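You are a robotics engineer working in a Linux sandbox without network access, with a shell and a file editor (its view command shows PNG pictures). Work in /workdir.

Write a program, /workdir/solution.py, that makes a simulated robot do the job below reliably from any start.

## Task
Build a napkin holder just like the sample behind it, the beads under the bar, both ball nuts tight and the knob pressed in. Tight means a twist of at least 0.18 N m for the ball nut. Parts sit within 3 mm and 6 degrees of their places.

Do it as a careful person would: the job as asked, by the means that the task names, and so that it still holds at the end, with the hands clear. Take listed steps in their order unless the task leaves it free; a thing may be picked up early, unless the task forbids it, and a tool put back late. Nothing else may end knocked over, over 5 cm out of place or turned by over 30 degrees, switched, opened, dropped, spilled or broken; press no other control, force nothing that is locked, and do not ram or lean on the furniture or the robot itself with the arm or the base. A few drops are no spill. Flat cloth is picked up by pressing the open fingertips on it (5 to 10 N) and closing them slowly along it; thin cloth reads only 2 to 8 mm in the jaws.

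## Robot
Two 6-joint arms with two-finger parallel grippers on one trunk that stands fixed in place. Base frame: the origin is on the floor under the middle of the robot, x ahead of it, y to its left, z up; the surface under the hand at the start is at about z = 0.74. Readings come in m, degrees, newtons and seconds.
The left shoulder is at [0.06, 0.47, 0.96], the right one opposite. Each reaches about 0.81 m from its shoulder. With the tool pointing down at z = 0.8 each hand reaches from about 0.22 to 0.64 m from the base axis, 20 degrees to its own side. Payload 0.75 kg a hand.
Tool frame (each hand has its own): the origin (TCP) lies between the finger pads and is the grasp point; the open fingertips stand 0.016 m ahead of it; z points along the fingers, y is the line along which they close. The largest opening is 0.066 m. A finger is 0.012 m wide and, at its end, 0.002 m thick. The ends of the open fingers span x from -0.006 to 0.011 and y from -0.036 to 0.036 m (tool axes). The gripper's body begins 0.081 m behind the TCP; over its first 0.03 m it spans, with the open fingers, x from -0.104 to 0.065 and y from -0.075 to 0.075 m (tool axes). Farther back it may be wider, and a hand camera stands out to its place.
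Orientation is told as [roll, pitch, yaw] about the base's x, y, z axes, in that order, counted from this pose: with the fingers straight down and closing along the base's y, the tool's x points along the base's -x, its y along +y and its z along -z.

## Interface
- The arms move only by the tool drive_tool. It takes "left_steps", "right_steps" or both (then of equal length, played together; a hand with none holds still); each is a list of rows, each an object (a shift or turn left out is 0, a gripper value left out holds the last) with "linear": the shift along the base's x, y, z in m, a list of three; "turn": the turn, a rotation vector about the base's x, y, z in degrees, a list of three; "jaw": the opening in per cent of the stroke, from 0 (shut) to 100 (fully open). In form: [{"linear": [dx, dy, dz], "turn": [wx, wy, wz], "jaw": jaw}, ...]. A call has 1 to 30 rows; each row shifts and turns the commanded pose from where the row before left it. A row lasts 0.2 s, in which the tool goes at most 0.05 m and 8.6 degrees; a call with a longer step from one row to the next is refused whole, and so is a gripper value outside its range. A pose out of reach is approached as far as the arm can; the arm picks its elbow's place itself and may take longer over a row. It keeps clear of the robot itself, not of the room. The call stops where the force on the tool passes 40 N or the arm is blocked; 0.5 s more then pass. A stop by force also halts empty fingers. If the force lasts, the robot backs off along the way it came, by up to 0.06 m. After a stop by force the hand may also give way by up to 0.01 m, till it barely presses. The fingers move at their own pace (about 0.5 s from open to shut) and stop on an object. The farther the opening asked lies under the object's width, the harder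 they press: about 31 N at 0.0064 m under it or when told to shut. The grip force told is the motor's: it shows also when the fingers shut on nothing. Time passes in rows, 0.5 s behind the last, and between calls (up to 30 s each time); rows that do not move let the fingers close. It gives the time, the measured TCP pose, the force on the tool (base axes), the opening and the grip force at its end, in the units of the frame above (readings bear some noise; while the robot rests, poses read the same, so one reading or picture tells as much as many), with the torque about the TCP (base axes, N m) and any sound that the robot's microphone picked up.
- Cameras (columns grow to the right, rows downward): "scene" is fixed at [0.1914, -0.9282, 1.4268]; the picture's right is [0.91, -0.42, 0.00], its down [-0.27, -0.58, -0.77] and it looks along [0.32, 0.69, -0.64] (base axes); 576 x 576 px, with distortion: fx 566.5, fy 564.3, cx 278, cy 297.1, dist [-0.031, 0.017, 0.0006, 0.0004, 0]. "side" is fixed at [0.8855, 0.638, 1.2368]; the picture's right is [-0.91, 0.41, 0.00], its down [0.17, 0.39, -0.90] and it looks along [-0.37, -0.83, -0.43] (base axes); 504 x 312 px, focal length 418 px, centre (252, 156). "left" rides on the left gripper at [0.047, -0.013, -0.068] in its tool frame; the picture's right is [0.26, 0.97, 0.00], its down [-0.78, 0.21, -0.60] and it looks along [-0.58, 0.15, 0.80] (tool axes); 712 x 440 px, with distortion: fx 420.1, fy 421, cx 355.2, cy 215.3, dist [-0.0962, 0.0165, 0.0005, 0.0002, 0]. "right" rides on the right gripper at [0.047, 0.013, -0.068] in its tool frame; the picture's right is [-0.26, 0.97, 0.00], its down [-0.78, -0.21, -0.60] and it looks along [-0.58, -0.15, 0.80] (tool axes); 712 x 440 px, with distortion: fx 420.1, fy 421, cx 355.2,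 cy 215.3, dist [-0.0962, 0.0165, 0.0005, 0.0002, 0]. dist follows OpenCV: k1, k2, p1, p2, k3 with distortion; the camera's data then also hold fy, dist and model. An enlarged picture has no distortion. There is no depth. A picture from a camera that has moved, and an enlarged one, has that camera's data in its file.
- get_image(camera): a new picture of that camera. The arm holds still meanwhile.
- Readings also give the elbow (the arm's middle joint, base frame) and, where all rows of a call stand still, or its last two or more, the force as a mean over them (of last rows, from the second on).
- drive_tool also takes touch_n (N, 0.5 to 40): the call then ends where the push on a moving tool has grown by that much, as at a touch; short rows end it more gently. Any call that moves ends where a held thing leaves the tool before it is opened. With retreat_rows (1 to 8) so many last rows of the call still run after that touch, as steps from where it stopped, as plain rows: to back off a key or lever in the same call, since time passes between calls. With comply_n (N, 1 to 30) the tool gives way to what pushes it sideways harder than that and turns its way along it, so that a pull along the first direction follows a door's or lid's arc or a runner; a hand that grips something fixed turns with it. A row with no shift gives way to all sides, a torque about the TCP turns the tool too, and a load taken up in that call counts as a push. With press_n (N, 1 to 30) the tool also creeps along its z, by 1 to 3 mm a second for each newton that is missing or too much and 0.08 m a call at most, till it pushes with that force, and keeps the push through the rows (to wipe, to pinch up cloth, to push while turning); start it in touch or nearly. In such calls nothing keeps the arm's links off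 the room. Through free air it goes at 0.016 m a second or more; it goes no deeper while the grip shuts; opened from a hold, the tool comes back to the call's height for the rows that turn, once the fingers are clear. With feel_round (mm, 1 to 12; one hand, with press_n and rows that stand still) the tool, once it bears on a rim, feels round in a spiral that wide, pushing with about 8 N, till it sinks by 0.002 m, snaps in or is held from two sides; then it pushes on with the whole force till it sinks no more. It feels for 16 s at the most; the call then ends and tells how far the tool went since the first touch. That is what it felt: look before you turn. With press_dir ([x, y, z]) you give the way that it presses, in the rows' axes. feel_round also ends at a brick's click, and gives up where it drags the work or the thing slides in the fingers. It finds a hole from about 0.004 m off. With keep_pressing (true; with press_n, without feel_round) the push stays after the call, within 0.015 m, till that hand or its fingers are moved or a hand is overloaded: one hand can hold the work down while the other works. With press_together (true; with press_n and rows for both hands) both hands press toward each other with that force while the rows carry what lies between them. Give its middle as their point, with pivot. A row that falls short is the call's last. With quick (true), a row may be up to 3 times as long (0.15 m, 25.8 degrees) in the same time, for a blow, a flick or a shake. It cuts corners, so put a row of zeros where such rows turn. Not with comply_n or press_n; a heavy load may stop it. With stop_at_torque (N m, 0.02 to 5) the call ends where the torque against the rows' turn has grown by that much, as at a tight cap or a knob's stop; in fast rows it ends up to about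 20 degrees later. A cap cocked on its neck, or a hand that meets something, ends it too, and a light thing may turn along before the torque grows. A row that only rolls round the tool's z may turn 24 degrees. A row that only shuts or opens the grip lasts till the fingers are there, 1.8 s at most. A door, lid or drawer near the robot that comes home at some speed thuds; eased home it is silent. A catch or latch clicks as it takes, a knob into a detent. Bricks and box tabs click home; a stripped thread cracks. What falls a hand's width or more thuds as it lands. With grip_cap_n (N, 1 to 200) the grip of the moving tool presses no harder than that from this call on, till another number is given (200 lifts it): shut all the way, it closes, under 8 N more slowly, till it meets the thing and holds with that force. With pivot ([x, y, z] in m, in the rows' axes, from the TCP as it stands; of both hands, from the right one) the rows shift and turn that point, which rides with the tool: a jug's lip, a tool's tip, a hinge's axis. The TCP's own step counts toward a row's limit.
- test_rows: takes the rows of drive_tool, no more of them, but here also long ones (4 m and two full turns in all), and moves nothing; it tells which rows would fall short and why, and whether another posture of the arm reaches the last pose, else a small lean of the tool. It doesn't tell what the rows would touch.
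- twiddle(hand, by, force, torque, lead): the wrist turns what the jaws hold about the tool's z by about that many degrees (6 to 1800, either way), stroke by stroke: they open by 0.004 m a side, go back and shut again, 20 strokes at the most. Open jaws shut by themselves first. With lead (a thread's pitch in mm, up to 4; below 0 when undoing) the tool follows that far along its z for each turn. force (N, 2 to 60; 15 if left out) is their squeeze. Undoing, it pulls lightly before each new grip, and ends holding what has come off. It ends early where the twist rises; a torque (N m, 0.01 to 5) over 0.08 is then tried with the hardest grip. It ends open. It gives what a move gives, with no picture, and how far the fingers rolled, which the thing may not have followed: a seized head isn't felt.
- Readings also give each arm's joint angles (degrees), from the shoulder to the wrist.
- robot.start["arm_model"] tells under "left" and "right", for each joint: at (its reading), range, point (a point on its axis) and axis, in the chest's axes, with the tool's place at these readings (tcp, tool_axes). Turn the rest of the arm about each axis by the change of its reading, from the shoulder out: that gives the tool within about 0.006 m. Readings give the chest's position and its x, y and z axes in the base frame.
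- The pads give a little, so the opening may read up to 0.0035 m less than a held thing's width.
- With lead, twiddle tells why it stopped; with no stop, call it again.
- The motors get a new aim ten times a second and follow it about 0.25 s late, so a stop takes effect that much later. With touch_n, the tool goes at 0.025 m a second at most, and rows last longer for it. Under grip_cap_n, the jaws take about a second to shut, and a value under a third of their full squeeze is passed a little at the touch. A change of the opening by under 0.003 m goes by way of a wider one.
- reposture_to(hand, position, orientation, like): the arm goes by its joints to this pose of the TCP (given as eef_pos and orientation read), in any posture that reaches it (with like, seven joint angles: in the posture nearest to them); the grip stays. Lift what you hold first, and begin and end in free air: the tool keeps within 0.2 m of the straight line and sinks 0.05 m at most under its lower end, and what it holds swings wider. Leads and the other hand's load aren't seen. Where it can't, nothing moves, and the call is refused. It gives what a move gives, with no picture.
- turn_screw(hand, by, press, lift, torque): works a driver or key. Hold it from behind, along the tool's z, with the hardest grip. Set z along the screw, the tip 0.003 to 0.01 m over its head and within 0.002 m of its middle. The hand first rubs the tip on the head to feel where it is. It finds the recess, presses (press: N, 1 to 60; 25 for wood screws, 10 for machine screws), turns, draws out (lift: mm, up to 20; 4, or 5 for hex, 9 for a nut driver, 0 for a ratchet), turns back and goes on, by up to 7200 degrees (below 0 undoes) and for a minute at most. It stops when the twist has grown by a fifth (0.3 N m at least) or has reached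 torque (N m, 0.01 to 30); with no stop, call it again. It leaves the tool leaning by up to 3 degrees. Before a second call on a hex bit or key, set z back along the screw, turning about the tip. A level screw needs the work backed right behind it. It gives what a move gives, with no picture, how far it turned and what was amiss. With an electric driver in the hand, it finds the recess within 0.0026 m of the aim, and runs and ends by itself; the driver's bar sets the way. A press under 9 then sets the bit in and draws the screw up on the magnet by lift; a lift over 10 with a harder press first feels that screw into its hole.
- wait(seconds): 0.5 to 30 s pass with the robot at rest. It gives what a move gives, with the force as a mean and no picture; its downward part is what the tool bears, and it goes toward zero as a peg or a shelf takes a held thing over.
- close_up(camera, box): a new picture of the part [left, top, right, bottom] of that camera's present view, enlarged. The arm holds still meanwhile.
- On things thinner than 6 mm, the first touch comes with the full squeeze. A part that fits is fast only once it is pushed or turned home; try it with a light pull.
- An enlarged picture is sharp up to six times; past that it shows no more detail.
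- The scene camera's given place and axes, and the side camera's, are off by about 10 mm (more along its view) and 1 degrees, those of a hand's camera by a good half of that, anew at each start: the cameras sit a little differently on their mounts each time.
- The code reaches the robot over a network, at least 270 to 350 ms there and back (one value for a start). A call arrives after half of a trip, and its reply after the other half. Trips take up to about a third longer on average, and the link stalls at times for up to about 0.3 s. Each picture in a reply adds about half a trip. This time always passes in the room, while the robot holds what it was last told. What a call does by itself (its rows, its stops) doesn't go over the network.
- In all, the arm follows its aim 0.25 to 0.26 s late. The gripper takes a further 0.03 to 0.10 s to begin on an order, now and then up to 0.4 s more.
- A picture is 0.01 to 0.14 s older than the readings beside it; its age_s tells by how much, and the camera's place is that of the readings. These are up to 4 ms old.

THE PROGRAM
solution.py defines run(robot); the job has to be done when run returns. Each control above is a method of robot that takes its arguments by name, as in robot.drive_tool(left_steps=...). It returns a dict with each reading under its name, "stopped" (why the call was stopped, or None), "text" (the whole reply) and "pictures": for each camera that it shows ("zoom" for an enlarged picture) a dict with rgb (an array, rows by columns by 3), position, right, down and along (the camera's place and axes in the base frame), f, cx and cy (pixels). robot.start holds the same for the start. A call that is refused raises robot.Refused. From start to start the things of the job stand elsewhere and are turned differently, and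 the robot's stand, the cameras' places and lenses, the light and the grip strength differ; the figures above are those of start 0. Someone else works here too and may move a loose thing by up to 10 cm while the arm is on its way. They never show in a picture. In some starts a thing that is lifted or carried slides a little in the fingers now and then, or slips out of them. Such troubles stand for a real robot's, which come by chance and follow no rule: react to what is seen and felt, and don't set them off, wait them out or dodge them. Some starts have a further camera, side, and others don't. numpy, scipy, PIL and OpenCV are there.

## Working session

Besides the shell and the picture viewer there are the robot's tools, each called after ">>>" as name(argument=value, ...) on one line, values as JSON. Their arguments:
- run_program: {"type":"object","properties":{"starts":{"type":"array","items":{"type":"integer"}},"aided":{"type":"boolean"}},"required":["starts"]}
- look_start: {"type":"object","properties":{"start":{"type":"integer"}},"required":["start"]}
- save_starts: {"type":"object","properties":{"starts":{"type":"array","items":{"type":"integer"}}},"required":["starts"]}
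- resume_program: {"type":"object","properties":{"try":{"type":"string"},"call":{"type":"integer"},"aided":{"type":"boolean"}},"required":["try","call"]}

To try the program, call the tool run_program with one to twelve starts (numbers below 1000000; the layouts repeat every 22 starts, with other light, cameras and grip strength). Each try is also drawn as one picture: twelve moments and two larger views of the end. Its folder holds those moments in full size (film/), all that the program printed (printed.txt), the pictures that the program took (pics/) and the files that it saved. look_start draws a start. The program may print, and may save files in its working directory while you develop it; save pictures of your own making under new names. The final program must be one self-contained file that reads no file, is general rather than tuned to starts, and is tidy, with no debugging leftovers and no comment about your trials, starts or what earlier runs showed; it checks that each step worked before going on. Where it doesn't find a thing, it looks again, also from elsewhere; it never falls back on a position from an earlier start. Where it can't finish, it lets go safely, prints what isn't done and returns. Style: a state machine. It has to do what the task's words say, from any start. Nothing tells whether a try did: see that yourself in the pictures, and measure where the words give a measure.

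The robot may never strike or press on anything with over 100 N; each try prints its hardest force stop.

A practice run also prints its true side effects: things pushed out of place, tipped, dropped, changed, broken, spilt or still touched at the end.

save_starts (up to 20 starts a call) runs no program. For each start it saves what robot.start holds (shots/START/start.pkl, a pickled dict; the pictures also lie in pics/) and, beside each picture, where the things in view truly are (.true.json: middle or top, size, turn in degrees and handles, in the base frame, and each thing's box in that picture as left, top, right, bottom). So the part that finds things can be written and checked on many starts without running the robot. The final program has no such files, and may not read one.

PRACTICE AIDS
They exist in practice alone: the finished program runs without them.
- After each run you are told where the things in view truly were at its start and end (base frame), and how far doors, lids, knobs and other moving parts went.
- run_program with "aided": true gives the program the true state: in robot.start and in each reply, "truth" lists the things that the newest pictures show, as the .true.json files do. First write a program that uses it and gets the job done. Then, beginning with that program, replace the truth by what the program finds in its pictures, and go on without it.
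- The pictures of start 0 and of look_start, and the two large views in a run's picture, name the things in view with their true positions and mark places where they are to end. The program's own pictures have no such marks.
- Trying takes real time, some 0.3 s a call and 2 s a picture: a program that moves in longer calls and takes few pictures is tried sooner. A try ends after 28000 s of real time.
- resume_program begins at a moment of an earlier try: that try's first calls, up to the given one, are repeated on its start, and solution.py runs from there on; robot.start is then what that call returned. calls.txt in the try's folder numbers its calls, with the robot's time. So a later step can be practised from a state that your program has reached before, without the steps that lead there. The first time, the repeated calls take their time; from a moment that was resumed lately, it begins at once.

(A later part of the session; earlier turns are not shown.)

```bash
cd /workdir; sed -n 251,480p src/k_hands.py
```

```text
        arm.drive([arm.q] * 7 + path[:23], press_n=3, press_dir=[0, 0, -1])
        log("dragged", difference(arm.T, start) * U6, shift * 1e3, arm.force)  #dbg
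        arm.lose_aim()
        part.move(shifted(move.spot, (slip + (arm.T - start)[:3, 3] - shift) * vec(1, 1, 0)))
        self.rise(arm, 0.03)
        self.regard(self.view(arm, part.T[:3, 3], 0.22) or self.eyes.look(arm), part, 0.02 + norm(shift))

    def put_down(self, arm, spot):
        """Get rid of the held part gently: over the spot if it can be reached, else right where the hand is."""
        if spot is not None:
            with contextlib.suppress(Trouble):
                self.travel(arm, self.letting_go(arm, spot, 0.022), height=0.04)
        part = arm.held
        if part:
            arm.slide([-UP * 0.008] * math.ceil((part.T[2, 3] - TABLE_Z) / 0.008), touch_n=4)
            self.let_go(arm, part.T)

    # putting in

    def height(self, part, seat):
        return part.T[2, 3] - seat.T[2, 3]

    def sink(self, arm, seat, entry):
        """Let the held part gently down past a height at which it has to find its way in; tells whether it did."""
        part, borne = arm.held, 0.0
        for _ in range(5):
            over = self.height(part, seat) - entry
            if over < -0.0035 or arm.force[2] > 6 or borne > 5:
                break
            if over > 0.001:
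                self.lower(arm, over + 0.0035, 0.003)
            else:
                borne += 2.5
                arm.bear(2.5, rest=1)
            log("sink", difference(part.T, shifted(seat.T, UP * entry))[:3] * 1e3, arm.force, borne)  #dbg
        return self.height(part, seat) < entry - 0.003

    def enter(self, arm, seat, placed):
        """Bring the held part over a seat and start it in; placed is the part's pose there, in the fixture's axes.

        Where it comes to bear on the rim, it is lifted and tried again, a little to one side after another."""
        part, entry, drift = arm.held, seat.entries[0], np.zeros(3)
        span, foot = part.kind.high[0] * (part.kind.length > 0.06), -placed[2, :3] * part.kind.depth

        def tool(offset=0.0):
            return shifted(seat.fixture.T @ placed, UP * (entry + 0.006) + offset) @ inv(part.local)
        self.travel(arm, tool(), height=0.016)
        self.sight(arm, seat.fixture)
        for attempt, probe in enumerate(PROBES):
            self.poise(arm, tool(probe - drift))
            self.sight(arm, seat.fixture, attempt % 3 == 2)
            arm.settle(tool(probe - drift), apply(part.local, foot), 0.0006, span)
            if self.sink(arm, seat, entry):
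                return
            drift += 0.4 * (apply(part.T, foot) - seat.T[:3, 3] - probe) * vec(1, 1, 0)
            drift *= min(1.0, 0.001 / norm(drift))
            self.rise(arm, 0.012)
        raise Trouble(f"the {part.kind.name} does not go in")

    def thread(self, arm, seat, entry):
        """Bring the held part on down past a further height; where it is caught, lift it and try again a little to one side."""
        start = shifted(arm.T, -UP * 0.003)
        outward = math.atan2(*(start[:3, 3] - arm.shoulder)[1::-1])
        for attempt in range(8):
            self.descend(arm, arm.held.local[:3, 3], seat.T[2, 3] + entry + 0.004, 0.006)
            log("second", (arm.held.T - shifted(seat.T, UP * entry))[:3, 3] * 1e3, arm.force)  #dbg
            if self.sink(arm, seat, entry):
                return
            probe = np.r_[1.5 * MM * heading(outward + 2.4 * attempt), UP * (attempt // 2) * (-1) ** attempt * 0.7 * DEG]
            arm.planned = arm.q
            arm.drive(arm.straight(arm.T, nudged(start, probe), 0.003) or [], rest=1)
        raise Trouble(f"the {arm.held.kind.name} does not go over the spindles")

    def insert(self, arm, seat):
        """Bring the held part down into a seat, as far as it goes by itself; tells its pose there in the fixture's axes."""
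        part = arm.held
        placed = inv(seat.fixture.T) @ self.letting_go(arm, seat.T, seat.entries[0] + 0.005, seat) @ part.local
        self.enter(arm, seat, placed)
        for entry in seat.entries[1:]:
            self.thread(arm, seat, entry)
        self.descend(arm, part.local[:3, 3], seat.T[2, 3], 0.007 if seat.entries[-1] > 0.02 else 0.003)
        log("in", difference(part.T, seat.fixture.T @ placed) * U6, arm.force)  #dbg
        return placed

    def push(self, arm, seat):
        """Press down on a part as hard as its seat asks, the harder the more often it has stood too high."""
        reply = arm.bear(min(max(seat.push, 10) + 4 * seat.failures, 32) - max(arm.force[2] - 3, 0), rest=2)
        seat.fast |= "snap" in reply["text"]
        log("push", arm.T[:3, 3] * 1e3, arm.force)  #dbg

    def put_in(self, arm, seat, final):
        part = arm.held
        placed = self.insert(arm, seat)
        if final and seat.push:
            log("before", arm.T[:3, 3] * 1e3)  #dbg
            self.push(arm, seat)
        self.let_go(arm, shifted(seat.fixture.T @ placed, UP * max(self.height(part, seat), 0)), seat)

    def poke(self, seat, point):
        """Press on a point of a seated part with the shut fingertips; tells with which arm, if any can."""
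        relief = Relief(self.world.things(seat.part))
        found = [(cost + grasp.cost, arm, T) for arm in self.arms
                 for grasp, (cost, T) in options(arm, pose(point) @ UPRIGHT, POKES, relief, 0.022, marks=marks_of(seat)).items()]
        if not found:
            return None
        _, arm, T = min(found, key=lambda item: item[0])
        local = inv(seat.fixture.T) @ T
        self.travel(arm, T, 0.0, 0.035)
        self.sight(arm, seat.fixture)
        self.come_down(arm, shifted(seat.fixture.T @ local, -UP * 0.002), TIP)
        self.push(arm, seat)
        arm.relax(0.0)
        return arm

    # screwing

    def winding(self, arm, point):
        """The upright pose over a point from which the last joint has a whole stroke before it."""
        poses = np.array([pose(point, tool_axes(a * DEG)) for a in range(0, 360, 2)])
        miss = np.abs(arm.solve(poses)[:, 5] + WOUND_BACK)
        if np.isnan(miss).all():
            raise Trouble(f"the {arm.hand} hand cannot get there")
        return poses[np.nanargmin(miss)]

    def start_nut(self, arm, seat):
        """Set the held nut on its rod and give it the first turn."""
        nut = arm.held
        R = self.winding(arm, seat.T[:3, 3] + UP * seat.entries[0])[:3, :3]
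        self.enter(arm, seat, inv(seat.fixture.T) @ pose(seat.T[:3, 3], R @ nut.local[:3, :3]))
        arm.roll(WOUND_BACK - arm.q[5], 20 * DEG)
        arm.relax(0.005)
        nut.move(shifted(seat.T, UP * 0.005), seat)
        seat.snug = False
        arm.play([], NUT_JAW)

    def reach_nut(self, seat):
        """Come down with open fingers about a nut that is on its rod."""
        arm = self.nearest(seat.T[:3, 3])
        self.travel(arm, self.winding(arm, seat.part.T[:3, 3] + UP * NUT_DEPTH), NUT_JAW, 0.035)
        self.wind_back(arm, seat)
        return arm

    def wind_back(self, arm, seat):
        """Turn the open fingers back for a new stroke, and see to it that the nut is well between them."""
        arm.roll(-WOUND_BACK - arm.q[5], 23.5 * DEG)
        for slack in (1.0, 1.0, 1.2, 1.5):
            if not self.eyes.follow_nut(arm, seat):
                seat.part.lose()
                raise Trouble("the ball nut is not on its rod")
            place = seat.part.T[:3, 3]
            if (np.abs(apply(inv(arm.T), place) - UP * NUT_DEPTH) < slack * mm(2, 3, 4.5)).all():
                return
            arm.planned = arm.q
            self.come_down(arm, self.winding(arm, place + UP * NUT_DEPTH), np.zeros(3))
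            arm.relax(0.001)
        raise Trouble("the fingers do not come to stand about the ball nut")

    def grip_nut(self, arm):
        arm.play([], 0.0)
        if abs(arm.width - 0.023) > 0.003:
            arm.play([], NUT_JAW)
            raise Trouble("the fingers did not close on the ball nut")

    def stroke(self, arm, rate):
        """Grip the nut, spin it and let it go; tells whether it met resistance."""
        self.grip_nut(arm)
        stop = arm.roll(2 * WOUND_BACK, rate, stop_at_torque=0.1)["stopped"]
        log("twist", bool(stop), "q6 %.0f" % (arm.q[5] / DEG), arm.moment, arm.force, "w %.1f" % (arm.width * 1e3))  #dbg
        snug = bool(stop) or arm.moment[2] > 0.16
        if not snug:
            arm.idling.append(arm.moment[2])
        arm.play([], NUT_JAW)
        return snug

    def wrench(self, arm, press):
        """Twist the nut on in small steps, pressing so that the base stays; tells what twist it has surely withstood.

        Readings are noisy, so the fewer of them agree on a twist, the more is taken off it."""
        self.grip_nut(arm)
        arm.bear(press)
        readings, twist = [], 0.0
        while len(readings) < 14 and twist < TIGHT + 0.02 * (len(readings) < 10):
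            arm.roll(3 * DEG, 1.5 * DEG)
            readings.append(arm.moment[2] - np.mean(arm.idling))
            twist = max([twist] + [np.mean(readings[-n:]) - 0.045 / math.sqrt(n) for n in range(2, len(readings) + 1)])
        log("WRENCH", press, "%.3f idle %.3f grip %.1f" % (twist, np.mean(arm.idling), arm.squeeze), np.array(readings), arm.force)  #dbg
        arm.bear(-press)
        arm.play([], NUT_JAW)
        arm.relax(0.0)
        return twist

    # moving the base

    def pull(self, rod, poses):
        """Draw the base along by one of its rods, so that it goes through about these poses."""
        base = self.world.base
        places = [apply(T, RODS[rod]) for T in [base.T] + poses]
        distance = self.planner.distances(np.array(places))
        arm = self.arms[distance.max(1).argmin()]
        offset = places[distance[self.arms.index(arm)].argmax()] - places[0]
        capped = any(seat.kind is NUT and seat.part and norm((seat.T[:3, 3] - places[0])[:2]) < 0.01 for seat in self.world.seats)
        grasps, thickness, jaw = (NUT_GRASPS, 0.023, NUT_JAW) if capped else (ROD_GRASPS, 0.005, 0.026)
        found = options(arm, pose(places[0]) @ UPRIGHT, grasps, Relief(self.world.things()), 0.03, tight=True)
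        found = [(cost + grasp.cost + min(arm.strain(shifted(T, offset)), 9), T) for grasp, (cost, T) in found.items()]
        if not found:
            raise Trouble("the base's rod cannot be reached")
        T = min(found, key=lambda item: item[0])[1]
        self.travel(arm, T, jaw, ROD_TOP + BASE_Z + 0.025 + 0.015 * capped - apply(T, TIP)[2])
        self.sight(arm, base)
        self.come_down(arm, shifted(T, apply(base.T, RODS[rod]) - places[0]), TIP, 0.0015)
        arm.play([], 0.0)
        if abs(arm.width - thickness) > 0.003:
            arm.play([], jaw)
            raise Trouble("the fingers did not close on the base's rod")
        start, path, goal = arm.T, [], base.T
        for a, b, after in zip(places, places[1:], poses):
            piece = arm.straight(shifted(start, a - places[0]), shifted(start, b - places[0]), 0.006)
            if piece is None:
                break
            path, goal = path + piece, after
        self.eyes.base_drawn(goal, rod)
        try:
            arm.drive(path, rest=1)
        finally:
            arm.play([], jaw)
        return arm
```

```bash
cd /workdir; cat src/l_job.py
```

```text
# ---------------------------------------------------------------- the job

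PATIENCE = 9        # how many troubles in a row are borne before the job is given up
STAMINA = 150       # how many states may pass without a further part being in place
PULLS = 14          # how often the base is drawn or its way cleared, at the most


class Job:
    """The state machine: each state is a method that returns the next one."""

    def __init__(self, robot):
        self.robot, self.belief = robot, Belief()
        self.arms = [Arm(robot, self.belief, hand) for hand in ("left", "right")]
        self.world = World(self.belief)
        self.eyes = Eyes(robot, self.belief, self.world)
        self.planner = Planner(self.world, self.arms)
        self.hands = Hands(self.world, self.eyes, self.planner)
        self.move = self.seat = self.arm = None
        self.troubles = self.idle = self.progress = self.pulls = 0
        self.awkward, self.doubts = [], []

    def run(self, state):
        while state:
            self.idle += 1
            state = self.leave if self.idle > STAMINA else state
            try:
                note_state(self, state)  #dbg
                state = state()
            except (Trouble, self.robot.Refused) as trouble:
                print(trouble)
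                log("TROUBLE", trouble)  #dbg
                self.troubles += 1
                state = None if state == self.leave else self.recover if self.troubles < PATIENCE else self.leave

    # getting one's bearings

    def survey(self):
        """Take the arms out of the way and find the fixtures."""
        world, eyes = self.world, self.eyes
        for arm in self.arms:
            eyes.learn_mount(arm, None if self.troubles else self.robot.start["pictures"][arm.hand])
            self.hands.park(arm)
        views = eyes.scene_views(WORK if self.troubles else None)
        for fixture in (world.sample, world.rack, world.tray, world.base):
            eyes.align(views)
            if not eyes.find_fixture(fixture, views, eyes.scene_camera, ["scene"]):
                raise Trouble(f"the {fixture.name} was not found")
        return self.calibrate

    def calibrate(self):
        """Let each hand see the fixtures from several sides, which tells the arm's errors and their exact places."""
        world = self.world
        for arm in [arm for arm in self.arms if arm.held] or self.arms[::-1]:
            side = -math.copysign(1, arm.shoulder[1])
            own = min(world.rack, world.tray, key=lambda fixture: norm(fixture.T[:3, 3] - arm.shoulder))
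            for fixture, distance, turn, slope in ((own, 0.34, 0, 15), (world.base, 0.38, 0, 25), (world.base, 0.32, 70, 20),
                                                   (world.base, 0.32, -60, 30)):
                self.hands.view(arm, fixture.T[:3, 3], distance, turn * side, slope)
        if any(arm.held for arm in self.arms):
            return self.choose
        return self.take_stock if world.parts else self.read_sample

    def read_sample(self):
        """See in the sample which spindles are to be dark and which pale; a hidden one is like its fellow in the other row."""
        target, seen = self.world.sample.T[:3, 3] + UP * 0.05, []
        for arm in self.arms:
            self.hands.park(arm)
        closer = (self.hands.view(arm, target, distance, turn, 50)
                  for distance, turn, arm in itertools.product((0.32, 0.44, 0.56), (40, -40), self.arms))
        for view in filter(None, itertools.chain([self.eyes.scene_close_up(target)], closer)):
            seen.append(self.eyes.sample_woods(view))
            woods = np.ma.masked_invalid(seen).mean(0).filled(math.nan)
            woods = np.where(np.isnan(woods), np.roll(woods, 4), woods)
            dark, pale = np.sort(woods)[3:5]
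            log("PATTERN", (woods > dark).astype(int), woods)  #dbg
            if np.isfinite(woods).all() and pale > dark + 0.35 - 0.05 * self.troubles:
                self.world.lay_out([SPINDLES[int(wood > dark)] for wood in woods])
                return self.take_stock
        raise Trouble("the sample's spindles cannot be made out")

    def take_stock(self):
        """Make sure from the scene camera of where the fixtures and the loose parts are, and find those that are not there."""
        world, eyes = self.world, self.eyes
        for arm in self.arms:
            self.hands.park(arm)
        views = eyes.scene_views(WORK)
        for fixture in world.fixtures[:3]:
            before = fixture.T
            if not eyes.confirm(fixture, views) and eyes.find_fixture(fixture, views, eyes.scene_camera, ["scene"]):
                if norm(difference(fixture.T, before) * vec(1, 1, 1, 0.1, 0.1, 0.1)) > 0.005:
                    return self.calibrate
            eyes.align(views)
        eyes.find_parts(views, [part for part in world.parts if not part.arm and not part.done], 0.07)
        return self.choose

    def search(self):
        """Look with the hands' cameras for the parts that are nowhere to be seen."""
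        world, eyes = self.world, self.eyes
        missing = world.missing
        places = [part.last_seen for part in missing if part.last_seen is not None]
        places += [fixture.T[:3, 3] for fixture in (world.rack, world.base, world.tray)]
        grid = [vec(x, y, TRAY_Z) for x in (0.3, 0.47, 0.64) for y in np.arange(-0.66, 0.45, 0.18)]
        eyes.refuted.clear()
        for place in places + sorted(grid, key=lambda point: norm(point - places[0])):
            view = self.hands.view(self.hands.nearest(place), vec(*place[:2], TRAY_Z), 0.3, (0, 50, -50)[self.troubles % 3])
            if view:
                eyes.find_seated(view, missing, world.stage)
                eyes.find_parts([view], [part for part in missing if part.local is None], 0.2, around(place, 0.18))
            if not world.missing:
                return self.choose
        for part in missing:
            part.sought = True
        if world.missing:
            self.troubles += PATIENCE // 3
            raise Trouble(f"a {world.missing[0].kind.name} is nowhere to be seen")
        return self.choose

    def recover(self):
        """Get one's bearings again after a trouble. A part in hand stays over the table, and is to be taken anew."""
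        world, eyes = self.world, self.eyes
        for arm in self.arms:
            arm.planned = arm.q
        if not world.parts:
            return self.survey
        fixture = self.seat.fixture if self.seat else world.base
        arm = self.hands.nearest(fixture.T[:3, 3])
        if not arm.held:
            return self.take_stock
        for turn in (0, 45, -45):
            view = self.hands.view(arm, fixture.T[:3, 3], 0.36, turn)
            if view and fixture in view.marks:
                arm.held.failed.append((arm, arm.held.grasp))
                arm.held.grasp = Grasp(arm.held.grasp.T, min(arm.held.grasp.width, arm.width + 0.002), fitting=False)
                return self.choose
            if view and eyes.find_fixture(fixture, [view], arm.camera_function(arm.q), arm.names, around(fixture.T[:3, 3], 0.1)):
                return self.calibrate
        return self.take_stock

    # the work

    def choose(self):
        """Decide what to do next."""
        world, planner = self.world, self.planner
        done = sum(seat.done for seat in world.seats)
        if done > self.progress:
            self.progress, self.troubles, self.idle = done, 0, 0
        if not world.stage:
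            return self.leave
        held = next((arm.held for arm in self.arms if arm.held), None)
        if not held and world.missing:
            return self.search
        if not held and not any(seat.part for seat in world.stage):
            if self.pulls < PULLS and planner.pulls():
                return self.shift_base
            self.awkward = [] if done else planner.stranded()
            if self.awkward:
                return self.loosen
        for seat in sorted(world.stage, key=planner.urgency):
            self.seat, self.arm = seat, None
            if seat.part and seat.part.kind is seat.kind and not held:
                return self.screw if seat.kind is NUT and not seat.fast else self.check
            self.move = None if seat.part or held and held.kind is not seat.kind else planner.route(seat)
            if self.move:
                log("MOVE", seat.kind.name, self.move.arm.hand, "%.1f/%.1f" % (self.move.effort, self.move.cost), self.move.final,  #dbg
                    self.move.part.T[:3, 3], self.move.spot[:3, 3])  #dbg
                return self.carry if held else self.pick
        log("NO ROUTE", world.stage[0].kind.name)  #dbg
        if held:
            self.move = planner.stow(held)
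            return self.carry if self.move else self.leave
        if self.pulls < PULLS and planner.pulls():
            return self.shift_base
        self.awkward = [part for part in world.parts if not part.done and part.shoves < SHOVES
                        and any(seat.kind is part.kind for seat in world.stage)]
        return self.loosen if self.awkward else self.leave

    def loosen(self):
        """Bring a part that lies awkwardly to where it can be taken: carry it there, or else draw it out."""
        world, planner = self.world, self.planner
        part = min(self.awkward, key=lambda part: part.shoves)
        part.shoves += 1
        self.seat = None
        self.move = planner.stow(part, lambda points: world.off_base(points) > 0.035)
        log("LOOSEN", part.kind.name, part.T[:3, 3], part.T[2, :3], self.move and self.move.effort)  #dbg
        if self.move and self.move.effort < AWKWARD:
            return self.pick
        drag = None if part.seat else planner.drag(part)
        if drag:
            log("DRAG", drag.arm.hand, "%.1f/%.1f" % (drag.effort, drag.cost), drag.shift * 1e3)  #dbg
            self.hands.drag(drag)
        elif self.move:
            return self.pick
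        else:
            part.shoves += 1
            view = self.hands.view(self.hands.nearest(part.T[:3, 3]), part.T[:3, 3], 0.2, (0, 60, -60)[part.shoves % 3])
            if view:
                self.hands.regard(view, part)
        return self.choose

    def shift_base(self):
        """Clear the way for the base, and draw it within reach."""
        world = self.world
        pulls = self.planner.pulls()
        self.pulls, self.seat = self.pulls + 1, None
        outline = np.vstack([apply(T, BASE_AREA) for _, T in pulls])
        swept = cKDTree(outline[:, :2])
        log("PULLS", [int(r) for r, _ in pulls], difference(pulls[-1][1], world.base.T) * U6)  #dbg
        for part in world.things(*world.fixtures):
            points = apply(part.T, part.kind.bulk)
            if not part.seat and points[:, 2].min() < TABLE_Z + 0.012 and swept.query(points[:, :2])[0].min() < 0.012:
                self.move = self.planner.stow(part, lambda points: swept.query(points[..., :2])[0] > 0.03)
                if self.move:
                    return self.pick
        rod = pulls[0][0]
        arm = self.hands.pull(rod, [T for _, T in itertools.takewhile(lambda pull: pull[0] == rod, pulls[:5])])
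        view = self.hands.view(arm, world.base.T[:3, 3], 0.3, 0, 20)
        log("base", difference(world.base.T, pulls[-1][1]) * U6)  #dbg
        if not view or world.base not in view.marks:
            raise Trouble("the base is not where it was drawn")
        return self.choose

    def pick(self):
        return self.carry if self.hands.pick(self.move) else self.choose

    def carry(self):
        move = self.move
        self.arm, self.seat = move.arm, move.seat
        if not move.seat:
            self.hands.set_down(move.arm, move.spot)
            return self.choose
        if move.part.kind is NUT:
            self.hands.start_nut(move.arm, move.seat)
            return self.screw
        self.hands.put_in(move.arm, move.seat, move.final)
        return self.check if move.final else self.choose

    def screw(self):
        """Turn the nut, stroke by stroke, down its rod until it meets the collar; the last strokes are slower."""
        seat, hands = self.seat, self.hands
        self.arm = self.arm or hands.reach_nut(seat)
        for _ in range(16):
            hands.wind_back(self.arm, seat)
            if seat.snug:
                return self.tighten
            seat.snug = hands.stroke(self.arm, (11 if hands.height(seat.part, seat) < 0.0035 else 20) * DEG)
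        raise Trouble("the ball nut does not come down")

    def tighten(self):
        """Turn the nut on slowly until it withstands the full twist; if the fingers slip, they press down less."""
        seat, twists = self.seat, []
        for press in (6, 6, 3, 3, 0, 0):
            twists.append(self.hands.wrench(self.arm, press))
            seat.fast = twists[-1] >= TIGHT
            if seat.fast:
                return self.check
            if len(twists) > 1 and max(twists) < 0.04:
                seat.snug = False
                return self.screw
            self.hands.wind_back(self.arm, seat)
        self.doubts.append(f"a ball nut slips in the fingers at {max(twists):.2f} N m")
        seat.fast = True
        return self.check

    def check(self):
        """See that the part sits all the way down in its seat, if need be from several sides."""
        seat, part, hands = self.seat, self.seat.part, self.hands
        arm = self.arm or hands.nearest(seat.T[:3, 3])
        if self.arm:
            hands.rise(arm, 0.022)
        margin = 0.003 if seat.fast or seat.failures > 1 else 0.0016 if seat.push else 0.0022
        heights, located = [], False
        for turn in [None] * bool(self.arm) + [0, 60, -60]:
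            view = self.eyes.look(arm) if turn is None else hands.view(arm, seat.T[:3, 3], 0.22, turn, 35)
            if view and seat.fixture in view.marks:
                located = True
                if self.eyes.inspect(view, seat):
                    heights.append(hands.height(part, seat))
                    log("CHECK", seat.kind.name, "%.1f" % (heights[-1] * 1e3))  #dbg
                    if -0.003 < heights[-1] < margin:
                        seat.done = part.kind is not KNOB or seat.fast or seat.failures > 1
                        return self.choose if seat.done else self.press
                    if len(heights) > 1 and min(heights) > 0:
                        break
        if heights and max(heights) > 0:
            return self.press
        if located:
            part.lose()
        raise Trouble(f"the {seat.kind.name} is not in its place")

    def press(self):
        """Press home a part that stands too high, a long one on both its ends; if that does not help, put it in anew."""
        seat, part = self.seat, self.seat.part
        seat.failures += 1
        if seat.failures > 5 or part.kind is NUT:
            self.doubts.append(f"a {part.kind.name} does not seem to sit all the way down")
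            seat.done = True
            return self.choose
        if seat.failures == 3:
            part.move(part.T)
            return self.choose
        top = np.abs(part.T[2, :3]) @ part.kind.high
        for along in (-0.045, 0.045) if part.kind.length > 0.1 else (0.0,):
            self.arm = self.hands.poke(seat, apply(part.T, (along, 0, 0)) + UP * top)
        return self.check

    def leave(self):
        """Tell what is not done, put down what is in hand, and take the hands away."""
        undone = [seat.kind.name for seat in self.world.seats if not seat.done]
        if undone or not self.world.seats:
            print("Not done:", ", ".join(undone) or "the whole holder")
        for doubt in self.doubts:
            print("Not done:", doubt)
        for arm in self.arms:
            arm.planned = arm.q
            if arm.held:
                move = self.planner.stow(arm.held)
                self.hands.put_down(arm, move and move.spot)
        for arm in self.arms:
            self.hands.park(arm)


def run(robot):
    robot = record(robot)  #dbg
    job = Job(robot)
    job.run(dev_start(job))  #dbg
```

```bash
cd /workdir; cat src/e_arm.py
```

```text
# ---------------------------------------------------------------- arms

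DEAD_BAND = vec(0.27, 0.65, 0.6, 0.1, 0.2, 0.3) * DEG       # how far a joint's command must lead before it follows
RUN_UP = vec(0.9, 1.9, 2.0, 0.5, 0.9, 1.6) * DEG           # a swing of the command that surely crosses that band
GIVE = vec(0, 0.13, 0.2, 0.7, 0.6, 0) * DEG                # how far a joint sags for each N m
EASY_LOW = vec(-100, -60, 32, -115, 15, -167) * DEG
EASY_HIGH = vec(100, 63, 150, 115, 118, 167) * DEG
STROKE = 0.066
BEAM = vec(0.183, 0.864)                                    # the front and the top of the beam that carries the shoulders
HAND_BALLS = mm((4, -41, -9, 13), (4, 41, -9, 13), (-41, 0, -149, 45), (28, 0, -115, 23))


def clear_of_beam(T):
    """How far the hand is from the robot's beam, at a pose or a stack of them."""
    centres = T[..., ::2, :3] @ HAND_BALLS[:, :3].T + T[..., ::2, 3:]
    return (np.linalg.norm(np.maximum(centres - BEAM[:, None], 0), axis=-2) - HAND_BALLS[:, 3]).min(-1)


class Trouble(Exception):
    """Something is not as it should be; the job has to get its bearings again."""


class Arm:
    """One arm with its gripper and camera. Poses are true ones; joint angles are as the motors read them."""

    def __init__(self, robot, belief, hand):
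        self.robot, self.belief, self.hand = robot, belief, hand
        start = robot.start
        self.kinematics = Kinematics(start["arm_model"][hand], start["chest position"])
        self.shoulder = self.kinematics.shoulder
        self.told_mount = inv(tool_reading(start, hand)) @ camera_pose(start["pictures"][hand])
        self.names = [hand + " offsets", hand + " stand", hand + " mount"]
        belief.reset(self.names[0], np.zeros(6), vec(1.2, 0.7, 0.7, 2.5, 2.5, 2.5) * DEG)
        belief.reset(self.names[1], np.zeros(6), np.r_[0.008, 0.005, 0.003, vec(0.4, 0.4, 0.01) * DEG])
        belief.reset(self.names[2], np.zeros(6), np.r_[0.005, 0.005, 0.007, vec(0.5, 0.5, 0.5) * DEG])
        self.held = None
        self.idling = [0.06, 0.06]      # torques that the last joint has needed to turn freely, in N m
        self.read(start)
        self.aim = self.q - self.sag(self.q)
        self.planned = self.q
        self.axis = -UP      # the commanded direction of the fingers

    # what the readings mean

    def read(self, reply):
        told = self.kinematics.from_reading(reply[self.hand + "_joint angles"])
        self.q = self.agreed(told, tool_reading(reply, self.hand), 0.4)
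        self.width = reply[self.hand + "_gripper_width"]
        self.squeeze = reply[self.hand + "_finger_force"]
        self.force = np.array(reply[self.hand + "_force"], float)
        self.moment = np.array(reply[self.hand + "_moment"], float)

    def agreed(self, q, told_pose, share):
        """Joint angles between q and those of a told pose of the tool."""
        J = self.kinematics.jacobian(q) * vec(1, 1, 1, 0.25, 0.25, 0.25)[:, None]
        miss = difference(told_pose, self.kinematics.forward(q)) * vec(1, 1, 1, 0.25, 0.25, 0.25)
        return q + share * np.linalg.solve(J.T @ J + 1e-4 * np.eye(6), J.T @ miss)

    def sag(self, q):
        T, points, axes = self.kinematics.chain(q)
        torque = np.zeros(6)
        for centre, mass, last in (((points[1] + points[2]) / 2, 0.8, 2), ((points[2] + points[3]) / 2, 0.9, 3),
                                   (0.6 * points[3] + 0.4 * T[:3, 3], 0.9, 6)):
            arm = centre - points[:last]
            torque[:last] += 9.8 * mass * (arm[:, 0] * axes[:last, 1] - arm[:, 1] * axes[:last, 0])
        return GIVE * torque

    def stand(self, error):
        R = rot(error[3:])
        return pose(self.shoulder + error[:3] - R @ self.shoulder, R)

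    def tool_at(self, q):
        return self.stand(self.belief[self.names[1]]) @ self.kinematics.forward(q + self.belief[self.names[0]])

    def camera_function(self, q):
        return lambda offsets, stand, mount: (self.stand(stand) @ self.kinematics.forward(q + offsets)
                                              @ nudged(self.told_mount, mount))

    @property
    def T(self):
        return self.tool_at(self.q)

    @property
    def mount(self):
        return nudged(self.told_mount, self.belief[self.names[2]])

    def solve(self, T):
        """The joint readings that put the tool at T, a pose or a stack of them."""
        return self.kinematics.inverse(inv(self.stand(self.belief[self.names[1]])) @ T) - self.belief[self.names[0]]

    def joints_for(self, T, slack=0.0):
        """The joint readings for a pose, or None if it is out of easy reach."""
        q = self.solve(T)
        return q if (q > EASY_LOW - slack).all() and (q < EASY_HIGH + slack).all() and clear_of_beam(T) > 0.003 else None

    def strain(self, T, slack=0.0):
        """How awkward each pose of a stack is; infinite where it is out of easy reach by more than the slack."""
        q = self.solve(T)
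        room = np.nan_to_num(np.minimum(q - EASY_LOW, EASY_HIGH - q), nan=-1.0)
        room = np.concatenate([room, 15 * (clear_of_beam(T)[..., None] - 0.012)], -1)
        cost = (np.maximum(1 - room / (18 * DEG), 0) ** 2).sum(-1) + np.nan_to_num(0.2 * q[..., 3] ** 2 + 0.03 * q[..., 5] ** 2)
        return np.where((room > -slack).all(-1), cost + 5 * (room < 0).any(-1), np.inf)

    def outlook(self, T, points):
        """For each pose of a stack, the share of the points that the camera has in view over the fingers."""
        cameras = T @ self.mount
        seen = (points - cameras[:, None, :3, 3]) @ cameras[:, :3, :3]
        x, y = (seen[..., i] / np.maximum(seen[..., 2], 1e-3) for i in (0, 1))
        return ((np.abs(x) < 0.8) & (y > -0.5) & (y < -0.2)).mean(1)

    # motion

    def play(self, rows, jaw=None, rest=0, **options):
        """Drive these rows, then stand still for rest rows; a held part that is gone is struck from the world."""
        rows = rows + [{} for _ in range(rest if rows else max(rest, 1))]
        if jaw is not None:
            rows[0] = {**rows[0], "jaw": float(np.clip(jaw / STROKE * 100, 0, 100))}
        for first in range(0, len(rows), 30):
            reply = self.robot.drive_tool(**{self.hand + "_steps": rows[first:first + 30]}, **options)
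            self.read(reply)
            if "out of reach" in reply["text"]:
                reply = {**reply, "stopped": reply["stopped"] or f"the {self.hand} hand cannot get there"}
            log_reply(self, reply)  #dbg
            if reply["stopped"]:
                self.lose_aim()
                break
        part = self.held
        if part and self.width < 0.002:
            part.lose()
            raise Trouble(f"the {part.kind.name} slipped out of the fingers")
        return reply

    def send(self, steps, jaw=None, rest=0, **options):
        """Nudge the commanded pose by these steps, a row or more for each."""
        rows, command = [], self.kinematics.forward(self.aim)
        for step in steps:
            pieces = math.ceil(max(norm(step[:3]) / 0.049, norm(step[3:]) / (8.5 * DEG), 1e-6))
            rows += [{"linear": (step[:3] / pieces).tolist(), "turn": (step[3:] / pieces / DEG).tolist()}] * pieces
            command, self.axis = nudged(command, step), rot(step[3:]) @ self.axis
        aim = self.kinematics.inverse(command)
        self.aim = self.aim if np.isnan(aim).any() else aim
        return self.play(rows, jaw, rest, **options)

    def lose_aim(self):
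        """After the robot has changed its command by itself, tell it from how hard the tool is pushed."""
        self.planned = self.q
        self.aim = self.q - self.sag(self.q) - GIVE * 1.4 * (self.kinematics.jacobian(self.q)[:3].T @ self.force)
        self.axis = self.kinematics.forward(self.aim)[:3, 2]

    def roll(self, angle, rate, **options):
        """Turn the last joint alone by the angle, at most by rate in each row."""
        count = max(math.ceil(abs(angle) / rate), 1)
        self.aim, self.planned = (q + vec(0, 0, 0, 0, 0, angle) for q in (self.aim, self.planned))
        return self.play([{"turn": (self.axis * angle / count / DEG).tolist()}] * count, **options)

    def bear(self, force, **options):
        """Move the command so that the tool, if it is blocked, presses down the harder by that force, and not sideways."""
        change = GIVE * (self.kinematics.jacobian(self.q)[:3].T @ (-UP * force))
        commands = [self.kinematics.forward(self.aim + change * share) for share in np.linspace(0, 1, 2 + int(abs(force) / 8))]
        return self.send([difference(b, a) for a, b in zip(commands, commands[1:])], **options)

    def relax(self, depth):
        """Have the command lead by the arm's sag alone, so that the tool will creep no farther than that depth."""
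        goal = shifted(self.kinematics.forward(self.q - self.sag(self.q)), -UP * depth)
        self.planned = self.q
        return self.send([difference(goal, self.kinematics.forward(self.aim))])

    def drive(self, path, jaw=None, rest=0, run_up=None, **options):
        """Follow a joint path through free air, the command leading by the joints' sag and friction.

        With run_up, each joint comes to its last angle from the side that those signs give."""
        q = self.planned
        lag = np.clip(self.aim - q + self.sag(q), -DEAD_BAND, DEAD_BAND)
        aims = [self.aim]
        for target in path:
            lag = np.clip(lag + 12 * np.where(np.abs(target - q) > 0.02 * DEG, target - q, 0), -DEAD_BAND, DEAD_BAND)
            q = target
            aims.append(q - self.sag(q) + lag)
        if run_up is not None:
            lag = run_up * DEAD_BAND
            aims[-1:] = [q - self.sag(q) + lag - run_up * RUN_UP * share for share in (1, 1, 0.6, 0.25, 0)]
        commands = [self.kinematics.forward(aim) for aim in aims]
        reply = self.send([difference(b, a) for a, b in zip(commands, commands[1:])], jaw, rest, **options)
        if reply["stopped"]:
            raise Trouble(reply["stopped"])
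        self.planned, self.aim = self.q, self.q - self.sag(self.q) + lag

    def slide(self, shifts, jaw=None, rest=0, turn=np.zeros(3), **options):
        """Shift the command, a row for each shift; the first row also makes the turn."""
        true = self.kinematics.jacobian(self.q + self.belief[self.names[0]])
        told = self.kinematics.jacobian(self.q)
        rates = rot(self.belief[self.names[1]][3:]) @ (true @ np.linalg.inv(told))[:3, :3]
        steps = [np.r_[np.linalg.solve(rates, shift), 0, 0, 0] for shift in shifts]
        steps[0][3:] = turn
        planned = self.kinematics.inverse(nudged(self.kinematics.forward(self.planned), sum(steps)))
        self.planned = self.planned if np.isnan(planned).any() else planned
        return self.send(steps, jaw, rest, **options)

    def straight(self, start, end, step=0.02):
        """The joint path of a straight move, or None where it leaves the arm's reach."""
        d = difference(end, start)
        n = math.ceil(max(norm(d[:3]) / step, norm(d[3:]) / (7 * DEG), 1e-6))
        path = [self.joints_for(nudged(start, d * (i + 1) / n), 4 * DEG) for i in range(n)]
        return None if any(q is None for q in path) else path

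    def swing(self, start, end, step=0.04):
        """The joint path of a move by the joints, eased at its end."""
        samples = [self.kinematics.forward(start + (end - start) * s) for s in np.linspace(0, 1, 7)]
        rates = np.array([difference(a, b) for a, b in zip(samples, samples[1:])]) * 6
        n = math.ceil(max(np.linalg.norm(rates[:, :3], axis=1).max() / step,
                          np.linalg.norm(rates[:, 3:], axis=1).max() / (7.6 * DEG), np.abs(end - start).max() / (12 * DEG), 1e-6))
        shares = np.r_[np.arange(1, n) / n, 1 - 0.3 / n, 1] if n > 1 else [1.0]
        return [start + (end - start) * s for s in shares]

    def sides(self, q, direction):
        """The way in which each joint turns as the tool goes on in that direction."""
        rates = np.linalg.solve(self.kinematics.jacobian(q), np.r_[direction, 0, 0, 0])
        return np.where(rates > -0.3, 1.0, -1.0)

    def settle(self, T, point, within, span=0.0):
        """Bring a point of the tool so near over where the pose T has it, ready to go down; span weighs the tool's turn.

        The joints stick and slip, so the tool comes in afresh, always from the same side, until it happens to stop right."""
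        place = apply(T, point)
        side = unit(np.cross(UP, place - self.shoulder))
        for attempt in range(8):
            miss, turn = place - apply(self.T, point), difference(T, self.T)[3:]
            if norm(np.r_[miss[:2], 0.15 * miss[2], span * turn * vec(0.3, 0.3, 1)]) < within * (1 + 0.08 * attempt):
                break
            share, turn = (1.0, 0.75, 0.55)[min(attempt, 2)], turn * (norm(turn) > 0.3 * DEG)
            miss = place - apply(nudged(self.T, np.r_[0, 0, 0, turn]), point)
            shifts = [0.018 * UP, miss * share - 0.007 * side, np.zeros(3), 0.007 * side - 0.006 * UP] + [-0.004 * UP] * 3
            stop = self.slide(shifts, rest=1, turn=turn * share)["stopped"]
            if stop or self.force[2] > 14:
                raise Trouble(stop or f"the {self.hand} hand ran into something")
            self.planned = self.q
        log("  settle", attempt, miss * 1e3, difference(T, self.T)[3:] / DEG)  #dbg
```

```bash
cd /workdir/tools; cat ed.py; cat t_st.py; cat t_top.py; cat ../exp/n1.py; cat lg.sh; cat ../src/dev_log.py | sed -n 1,146p
```

```text
def sub(path, old, new):
    path='/workdir/src/'+path; s=open(path).read(); assert s.count(old)==1, (path, s.count(old), old); open(path,'w').write(s.replace(old,new))
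def between(path, start, end, new):
    path='/workdir/src/'+path; s=open(path).read(); assert s.count(start)==1,(path,s.count(start),start); a=s.index(start); b=s.index(end,a+1) if end else len(s); open(path,'w').write(s[:a]+new+s[b:])
# helpers: job from a snapshot, scene views and hand views of a run
from lib import *
import glob,pickle,types
from lib import _LOG
class Replay0:
    class Refused(Exception): pass
    def __init__(s,run):
        s.L=load(run); s.start=dict(s.L[0][2]); s.start['pictures']={c:dec(p) for c,p in s.start['pictures'].items()}
def job_at(run,call,state='choose'):
    rb=Replay0(run); job=Job(rb); _LOG.pop('seats',None)
    f=sorted(glob.glob('/workdir/runs/%s/snap_%04d_%s.pkl'%(run,call,state)))[0]
    load_state(job,f); return job
def scene_at(job,call):
    n=0; scene=[]
    for name,kw,r in job.robot.L:
        if name in('note','refused','start'): continue
        n+=1
        if n>call: break
        if r.get('pictures') and kw['camera']=='scene':
            if name=='get_image': scene=[]
            v=View(dec(list(r['pictures'].values())[0])); v.T=job.eyes.scene_camera(job.belief['scene'])@inv(job.eyes.told_scene)@v.T; scene.append(v)
    return scene
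def hand_at(job,call):
    n=0; cur=None
    for name,kw,r in job.robot.L:
        if name=='note' and kw=='view' and n==call:
            cur.T=r[1]; cur.blind=cur.covered(finger_solids(r[3]),r[2]); return cur
        if name in('note','refused','start'): continue
        n+=1
        if n==call: cur=View(dec(list(r['pictures'].values())[0]))
def tintmap(f,tint,k=3):
    im=f.rgb[:,:,::-1].copy(); m=im//2; m[f.tinted(tint)]=(0,0,255); m[f.blind]=0
    return cv2.resize(np.hstack([im,m]),None,fx=k,fy=k,interpolation=cv2.INTER_NEAREST)
# t_top.py run:call ... : overhead mosaic of the last scene views at or before that call
from lib import *
ims=[]
for arg in sys.argv[1:]:
    run,call=arg.split(':'); n=0; scene=[]
    for name,kw,r in load(run):
        if name in('note','refused','start'): continue
        n+=1
        if n>int(call): break
        if r.get('pictures') and kw['camera']=='scene':
            if name=='get_image': scene=[]
            scene.append(View(dec(list(r['pictures'].values())[0])))
    f=overhead(scene,vec(.2,-.7,TABLE_Z),vec(.85,.45,TRAY_Z),0.0013)
    im=(255*(f.rgb[:,:,::-1]/255.)**.7).astype(np.uint8); ims.append(im)
ims=[i if i.shape[0]<i.shape[1] else np.rot90(i) for i in ims]
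cv2.imwrite('/workdir/view/out.png',np.vstack(ims))

RESUME = ("019_start6", 559, "choose")
_N = {"n": 0}


def peek(job, arm, tag):
    job.robot.get_image(camera=arm.hand)
    log(tag, "q6 %.1f" % (arm.q[5] / DEG), "tcp", (arm.T - job.seat.T)[:3, 3] * 1e3, "F", arm.force, "M", arm.moment, "w %.1f/%.0f" % (arm.width * 1e3, arm.squeeze), truth("nut", "base"))


def start_nut(self, arm, seat):
    nut = arm.held
    R = self.winding(arm, seat.T[:3, 3] + UP * seat.entries[0])[:3, :3]
    placed = pose(seat.T[:3, 3], R @ nut.local[:3, :3])
    self.enter(arm, seat, inv(seat.fixture.T) @ placed)
    log("on", (nut.T - seat.T)[:3, 3] * 1e3, arm.force)
    arm.roll(WOUND_BACK - arm.q[5], 14 * DEG)
    log("turned", (nut.T - seat.T)[:3, 3] * 1e3, arm.force)
    self.let_go(arm, shifted(seat.T, UP * self.height(nut, seat)), seat)
Hands.start_nut = start_nut


def screw(job):
    arm, seat, hands = job.arm, job.seat, job.hands
    _N["n"] += 1
    for k in range(12):
        arm.roll(-WOUND_BACK - arm.q[5], 23.5 * DEG)
        over = arm.T[2, 3] - seat.T[2, 3]
        peek(job, arm, "back")
        if k == 0:
            log(_LOG["reply"].get("truth"))
        if over < 0.001:
            hands.lower(arm, over - 0.004)
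        arm.play([], 0.0)
        r = arm.roll(WOUND_BACK - arm.q[5], 20 * DEG, stop_at_torque=0.1)
        peek(job, arm, "rolled %s" % bool(r["stopped"]))
        arm.play([], 0.033)
        if r["stopped"]:
            break
    arm.roll(-WOUND_BACK - arm.q[5], 23.5 * DEG)
    arm.play([], 0.0)
    peek(job, arm, "gripped")
    if _N["n"] == 1:
        for press in (0, 10, 10):
            if press:
                arm.bear(press, rest=2)
            for k in range(7):
                arm.roll(6 * DEG, 2 * DEG, rest=2)
                peek(job, arm, "tw")
        arm.roll(-3 * DEG, DEG)
        arm.bear(-20)
    else:
        arm.bear(14, rest=2)
        for level in (0.2, 0.25, 0.3, 0.35):
            r = arm.roll(40 * DEG, 2 * DEG, stop_at_torque=level)
            log(said(r))
            peek(job, arm, "level %.2f %s" % (level, bool(r["stopped"])))
            arm.roll(-5 * DEG, DEG, rest=1)
            peek(job, arm, "eased")
        arm.bear(-14)
    arm.play([], 0.033)
    arm.planned = arm.q
    hands.rise(arm, 0.03)
    for turn in (0, 50):
        hands.view(arm, job.world.base.T[:3, 3], 0.3, turn, 30)
    log(truth("nut", "base"))
    seat.part.move(seat.T, seat)
    seat.done = True
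    return job.choose
Job.screw = screw
Job.shift_base = lambda job: (setattr(job.planner, "pulls", lambda: []), job.choose)[1]
PATIENCE = 1
#!/bin/bash
# lg.sh run first last [extra filter]
awk -v a=$2 -v b=$3 '{n=substr($1,2)+0} n>=a && n<=b' /workdir/runs/$1/out.txt | grep -v "stored\|\] search\|STATE\|${4:-zzzz}" | cut -c1-${W:-150}


# ---------------------------------------------------------------- development recorder
import pickle as _pickle, time as _time, traceback as _traceback, os as _os


RESUME = None


class Recorder:
    def __init__(self, robot):
        self._robot = robot
        self._file = open("log.pkl", "wb")
        self.Refused = robot.Refused
        self.start = robot.start
        self.now = robot.start
        if RESUME:
            self.start = _pickle.load(open("/workdir/runs/%s/log.pkl" % RESUME[0], "rb"))[2]
            for p in self.start["pictures"].values():
                p["rgb"] = cv2.imdecode(p["rgb"], 1)[:, :, ::-1].copy()
        self.count = 0
        self._dump("start", {}, self.start)
        if RESUME:
            self.count = RESUME[1]

    def _dump(self, name, kw, reply):
        r = dict(reply)
        r["pictures"] = {c: {**p, "rgb": cv2.imencode(".png", p["rgb"][:, :, ::-1], [cv2.IMWRITE_PNG_COMPRESSION, 1])[1]}
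                         for c, p in reply.get("pictures", {}).items()}
        _pickle.dump((name, kw, r), self._file)
        self._file.flush()

    def note(self, tag, data):
        _pickle.dump(("note", tag, data), self._file)

    def __getattr__(self, name):
        def call(**kw):
            try:
                reply = getattr(self._robot, name)(**kw)
            except self.Refused as e:
                _pickle.dump(("refused", (name, kw), str(e)), self._file)
                raise
            self.count += 1
            _LOG["t"] = reply.get("time", _LOG.get("t", 0))
            self._dump(name, kw, reply)
            _LOG["reply"] = reply
            return reply
        return call


U6 = np.array([1e3, 1e3, 1e3, 1 / DEG, 1 / DEG, 1 / DEG])
np.set_printoptions(linewidth=200, suppress=True, precision=2)
_LOG = {"file": None, "robot": None}


def log(*a):
    r = _LOG["robot"]
    a = [round(x, 3) if isinstance(x, (float, np.floating)) else x for x in a]
    print("[%d]" % (r.count if r else 0), *a, file=_LOG["file"], flush=True)


def note_view(eyes, arm, view):
    if _LOG["robot"]:
        _LOG["robot"].note("view", (arm.hand, view.T, arm.T, arm.width, [(f.name, f.T) for f in eyes.world.fixtures],
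                                    [(p.kind.name, p.T) for p in eyes.world.parts if p.local is not None]))


def note_part(part):
    if _LOG["robot"] and part.local is not None:
        _LOG["robot"].note("part", (part.kind.name, part.T))


def record(robot):
    _LOG["file"] = open("out.txt", "w")
    _LOG["robot"] = Recorder(robot)
    return _LOG["robot"]


def log_reply(arm, reply):
    extra = {k: v for k, v in reply.items() if k not in ("text", "pictures", "truth", "stopped", "time", "stops so far") and not k.startswith(("left", "right", "chest"))}
    if reply["stopped"] or extra:
        log("  !", arm.hand, reply["stopped"], extra, arm.force, "w %.1f" % (arm.width * 1e3))


def note_state(job, state):
    log("STATE", state.__name__, "t=%.0f cpu=%.0f" % (_LOG.get("t", 0), _time.process_time()))
    w = job.world
    if not w.parts:
        return
    every = w.stores + _LOG.setdefault("seats", w.seats)
    def grasp(p):
        return p.grasp and next((i for i, g in enumerate(p.kind.grasps) if g is p.grasp), None)
    snap = dict(state=state.__name__, belief=(job.belief.mean, job.belief.covariance, job.belief.slots), outline=w.outline,
                scene=job.eyes.told_scene,
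                arms=[{k: v for k, v in vars(a).items() if k in ("aim", "planned", "axis", "q", "width", "told_mount", "kinematics_state")} | {"kin": vars(a.kinematics)} for a in job.arms],
                parts=[(p.local, every.index(p.seat) if p.seat else None, job.arms.index(p.arm) if p.arm else None, grasp(p)) for p in w.parts],
                done=[s.done for s in every], seat=every.index(job.seat) if job.seat else None, arm=job.arms.index(job.arm) if job.arm else None)
    _pickle.dump(snap, open("snap_%04d_%s.pkl" % (_LOG["robot"].count, state.__name__), "wb"))


def load_state(job, path):
    snap = _pickle.load(open(path, "rb"))
    w = job.world
    job.belief.mean, job.belief.covariance, job.belief.slots = snap["belief"]
    w.lay_out([DARK_SPINDLE, PALE_SPINDLE, PALE_SPINDLE, DARK_SPINDLE] * 2)
    w.outline = snap["outline"]
    every = w.stores + _LOG.setdefault("seats", w.seats)
    for a, d in zip(job.arms, snap["arms"]):
        vars(a.kinematics).update(d.pop("kin"))
        vars(a).update(d)
    for p, (local, seat, arm, g) in zip(w.parts, snap["parts"]):
        p.local, p.seat, p.arm = local, None if seat is None else every[seat], None if arm is None else job.arms[arm]
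        p.grasp = None if g is None else p.kind.grasps[g]
        if p.seat:
            p.seat.part = p
        if p.arm:
            p.arm.held = p
    for s, d in zip(every, snap["done"]):
        s.done = d
    job.seat = None if snap["seat"] is None else every[snap["seat"]]
    job.arm = None if snap["arm"] is None else job.arms[snap["arm"]]
    return getattr(job, snap["state"])


def start_number():
    return int(_os.getcwd().split("start")[-1].split("_")[0])


def dev_start(job):
    if RESUME:
        return load_state(job, "/workdir/runs/%s/snap_%04d_%s.pkl" % RESUME)
    return job.survey


def truth(*names):
    t = _LOG["reply"].get("truth") or []
    t = t.get("things", []) if isinstance(t, dict) else t
    return [{k: v for k, v in x.items() if k not in ("size", "box", "foot_top_z")} for x in t if any(n in x["name"] for n in names)]


def said(reply):
    return [l for l in reply["text"].split("\n") if not l.startswith(("left_", "right_", "chest", "time")) and "joints allow" not in l]


def dev_offset(part):
    return np.zeros(3)
```

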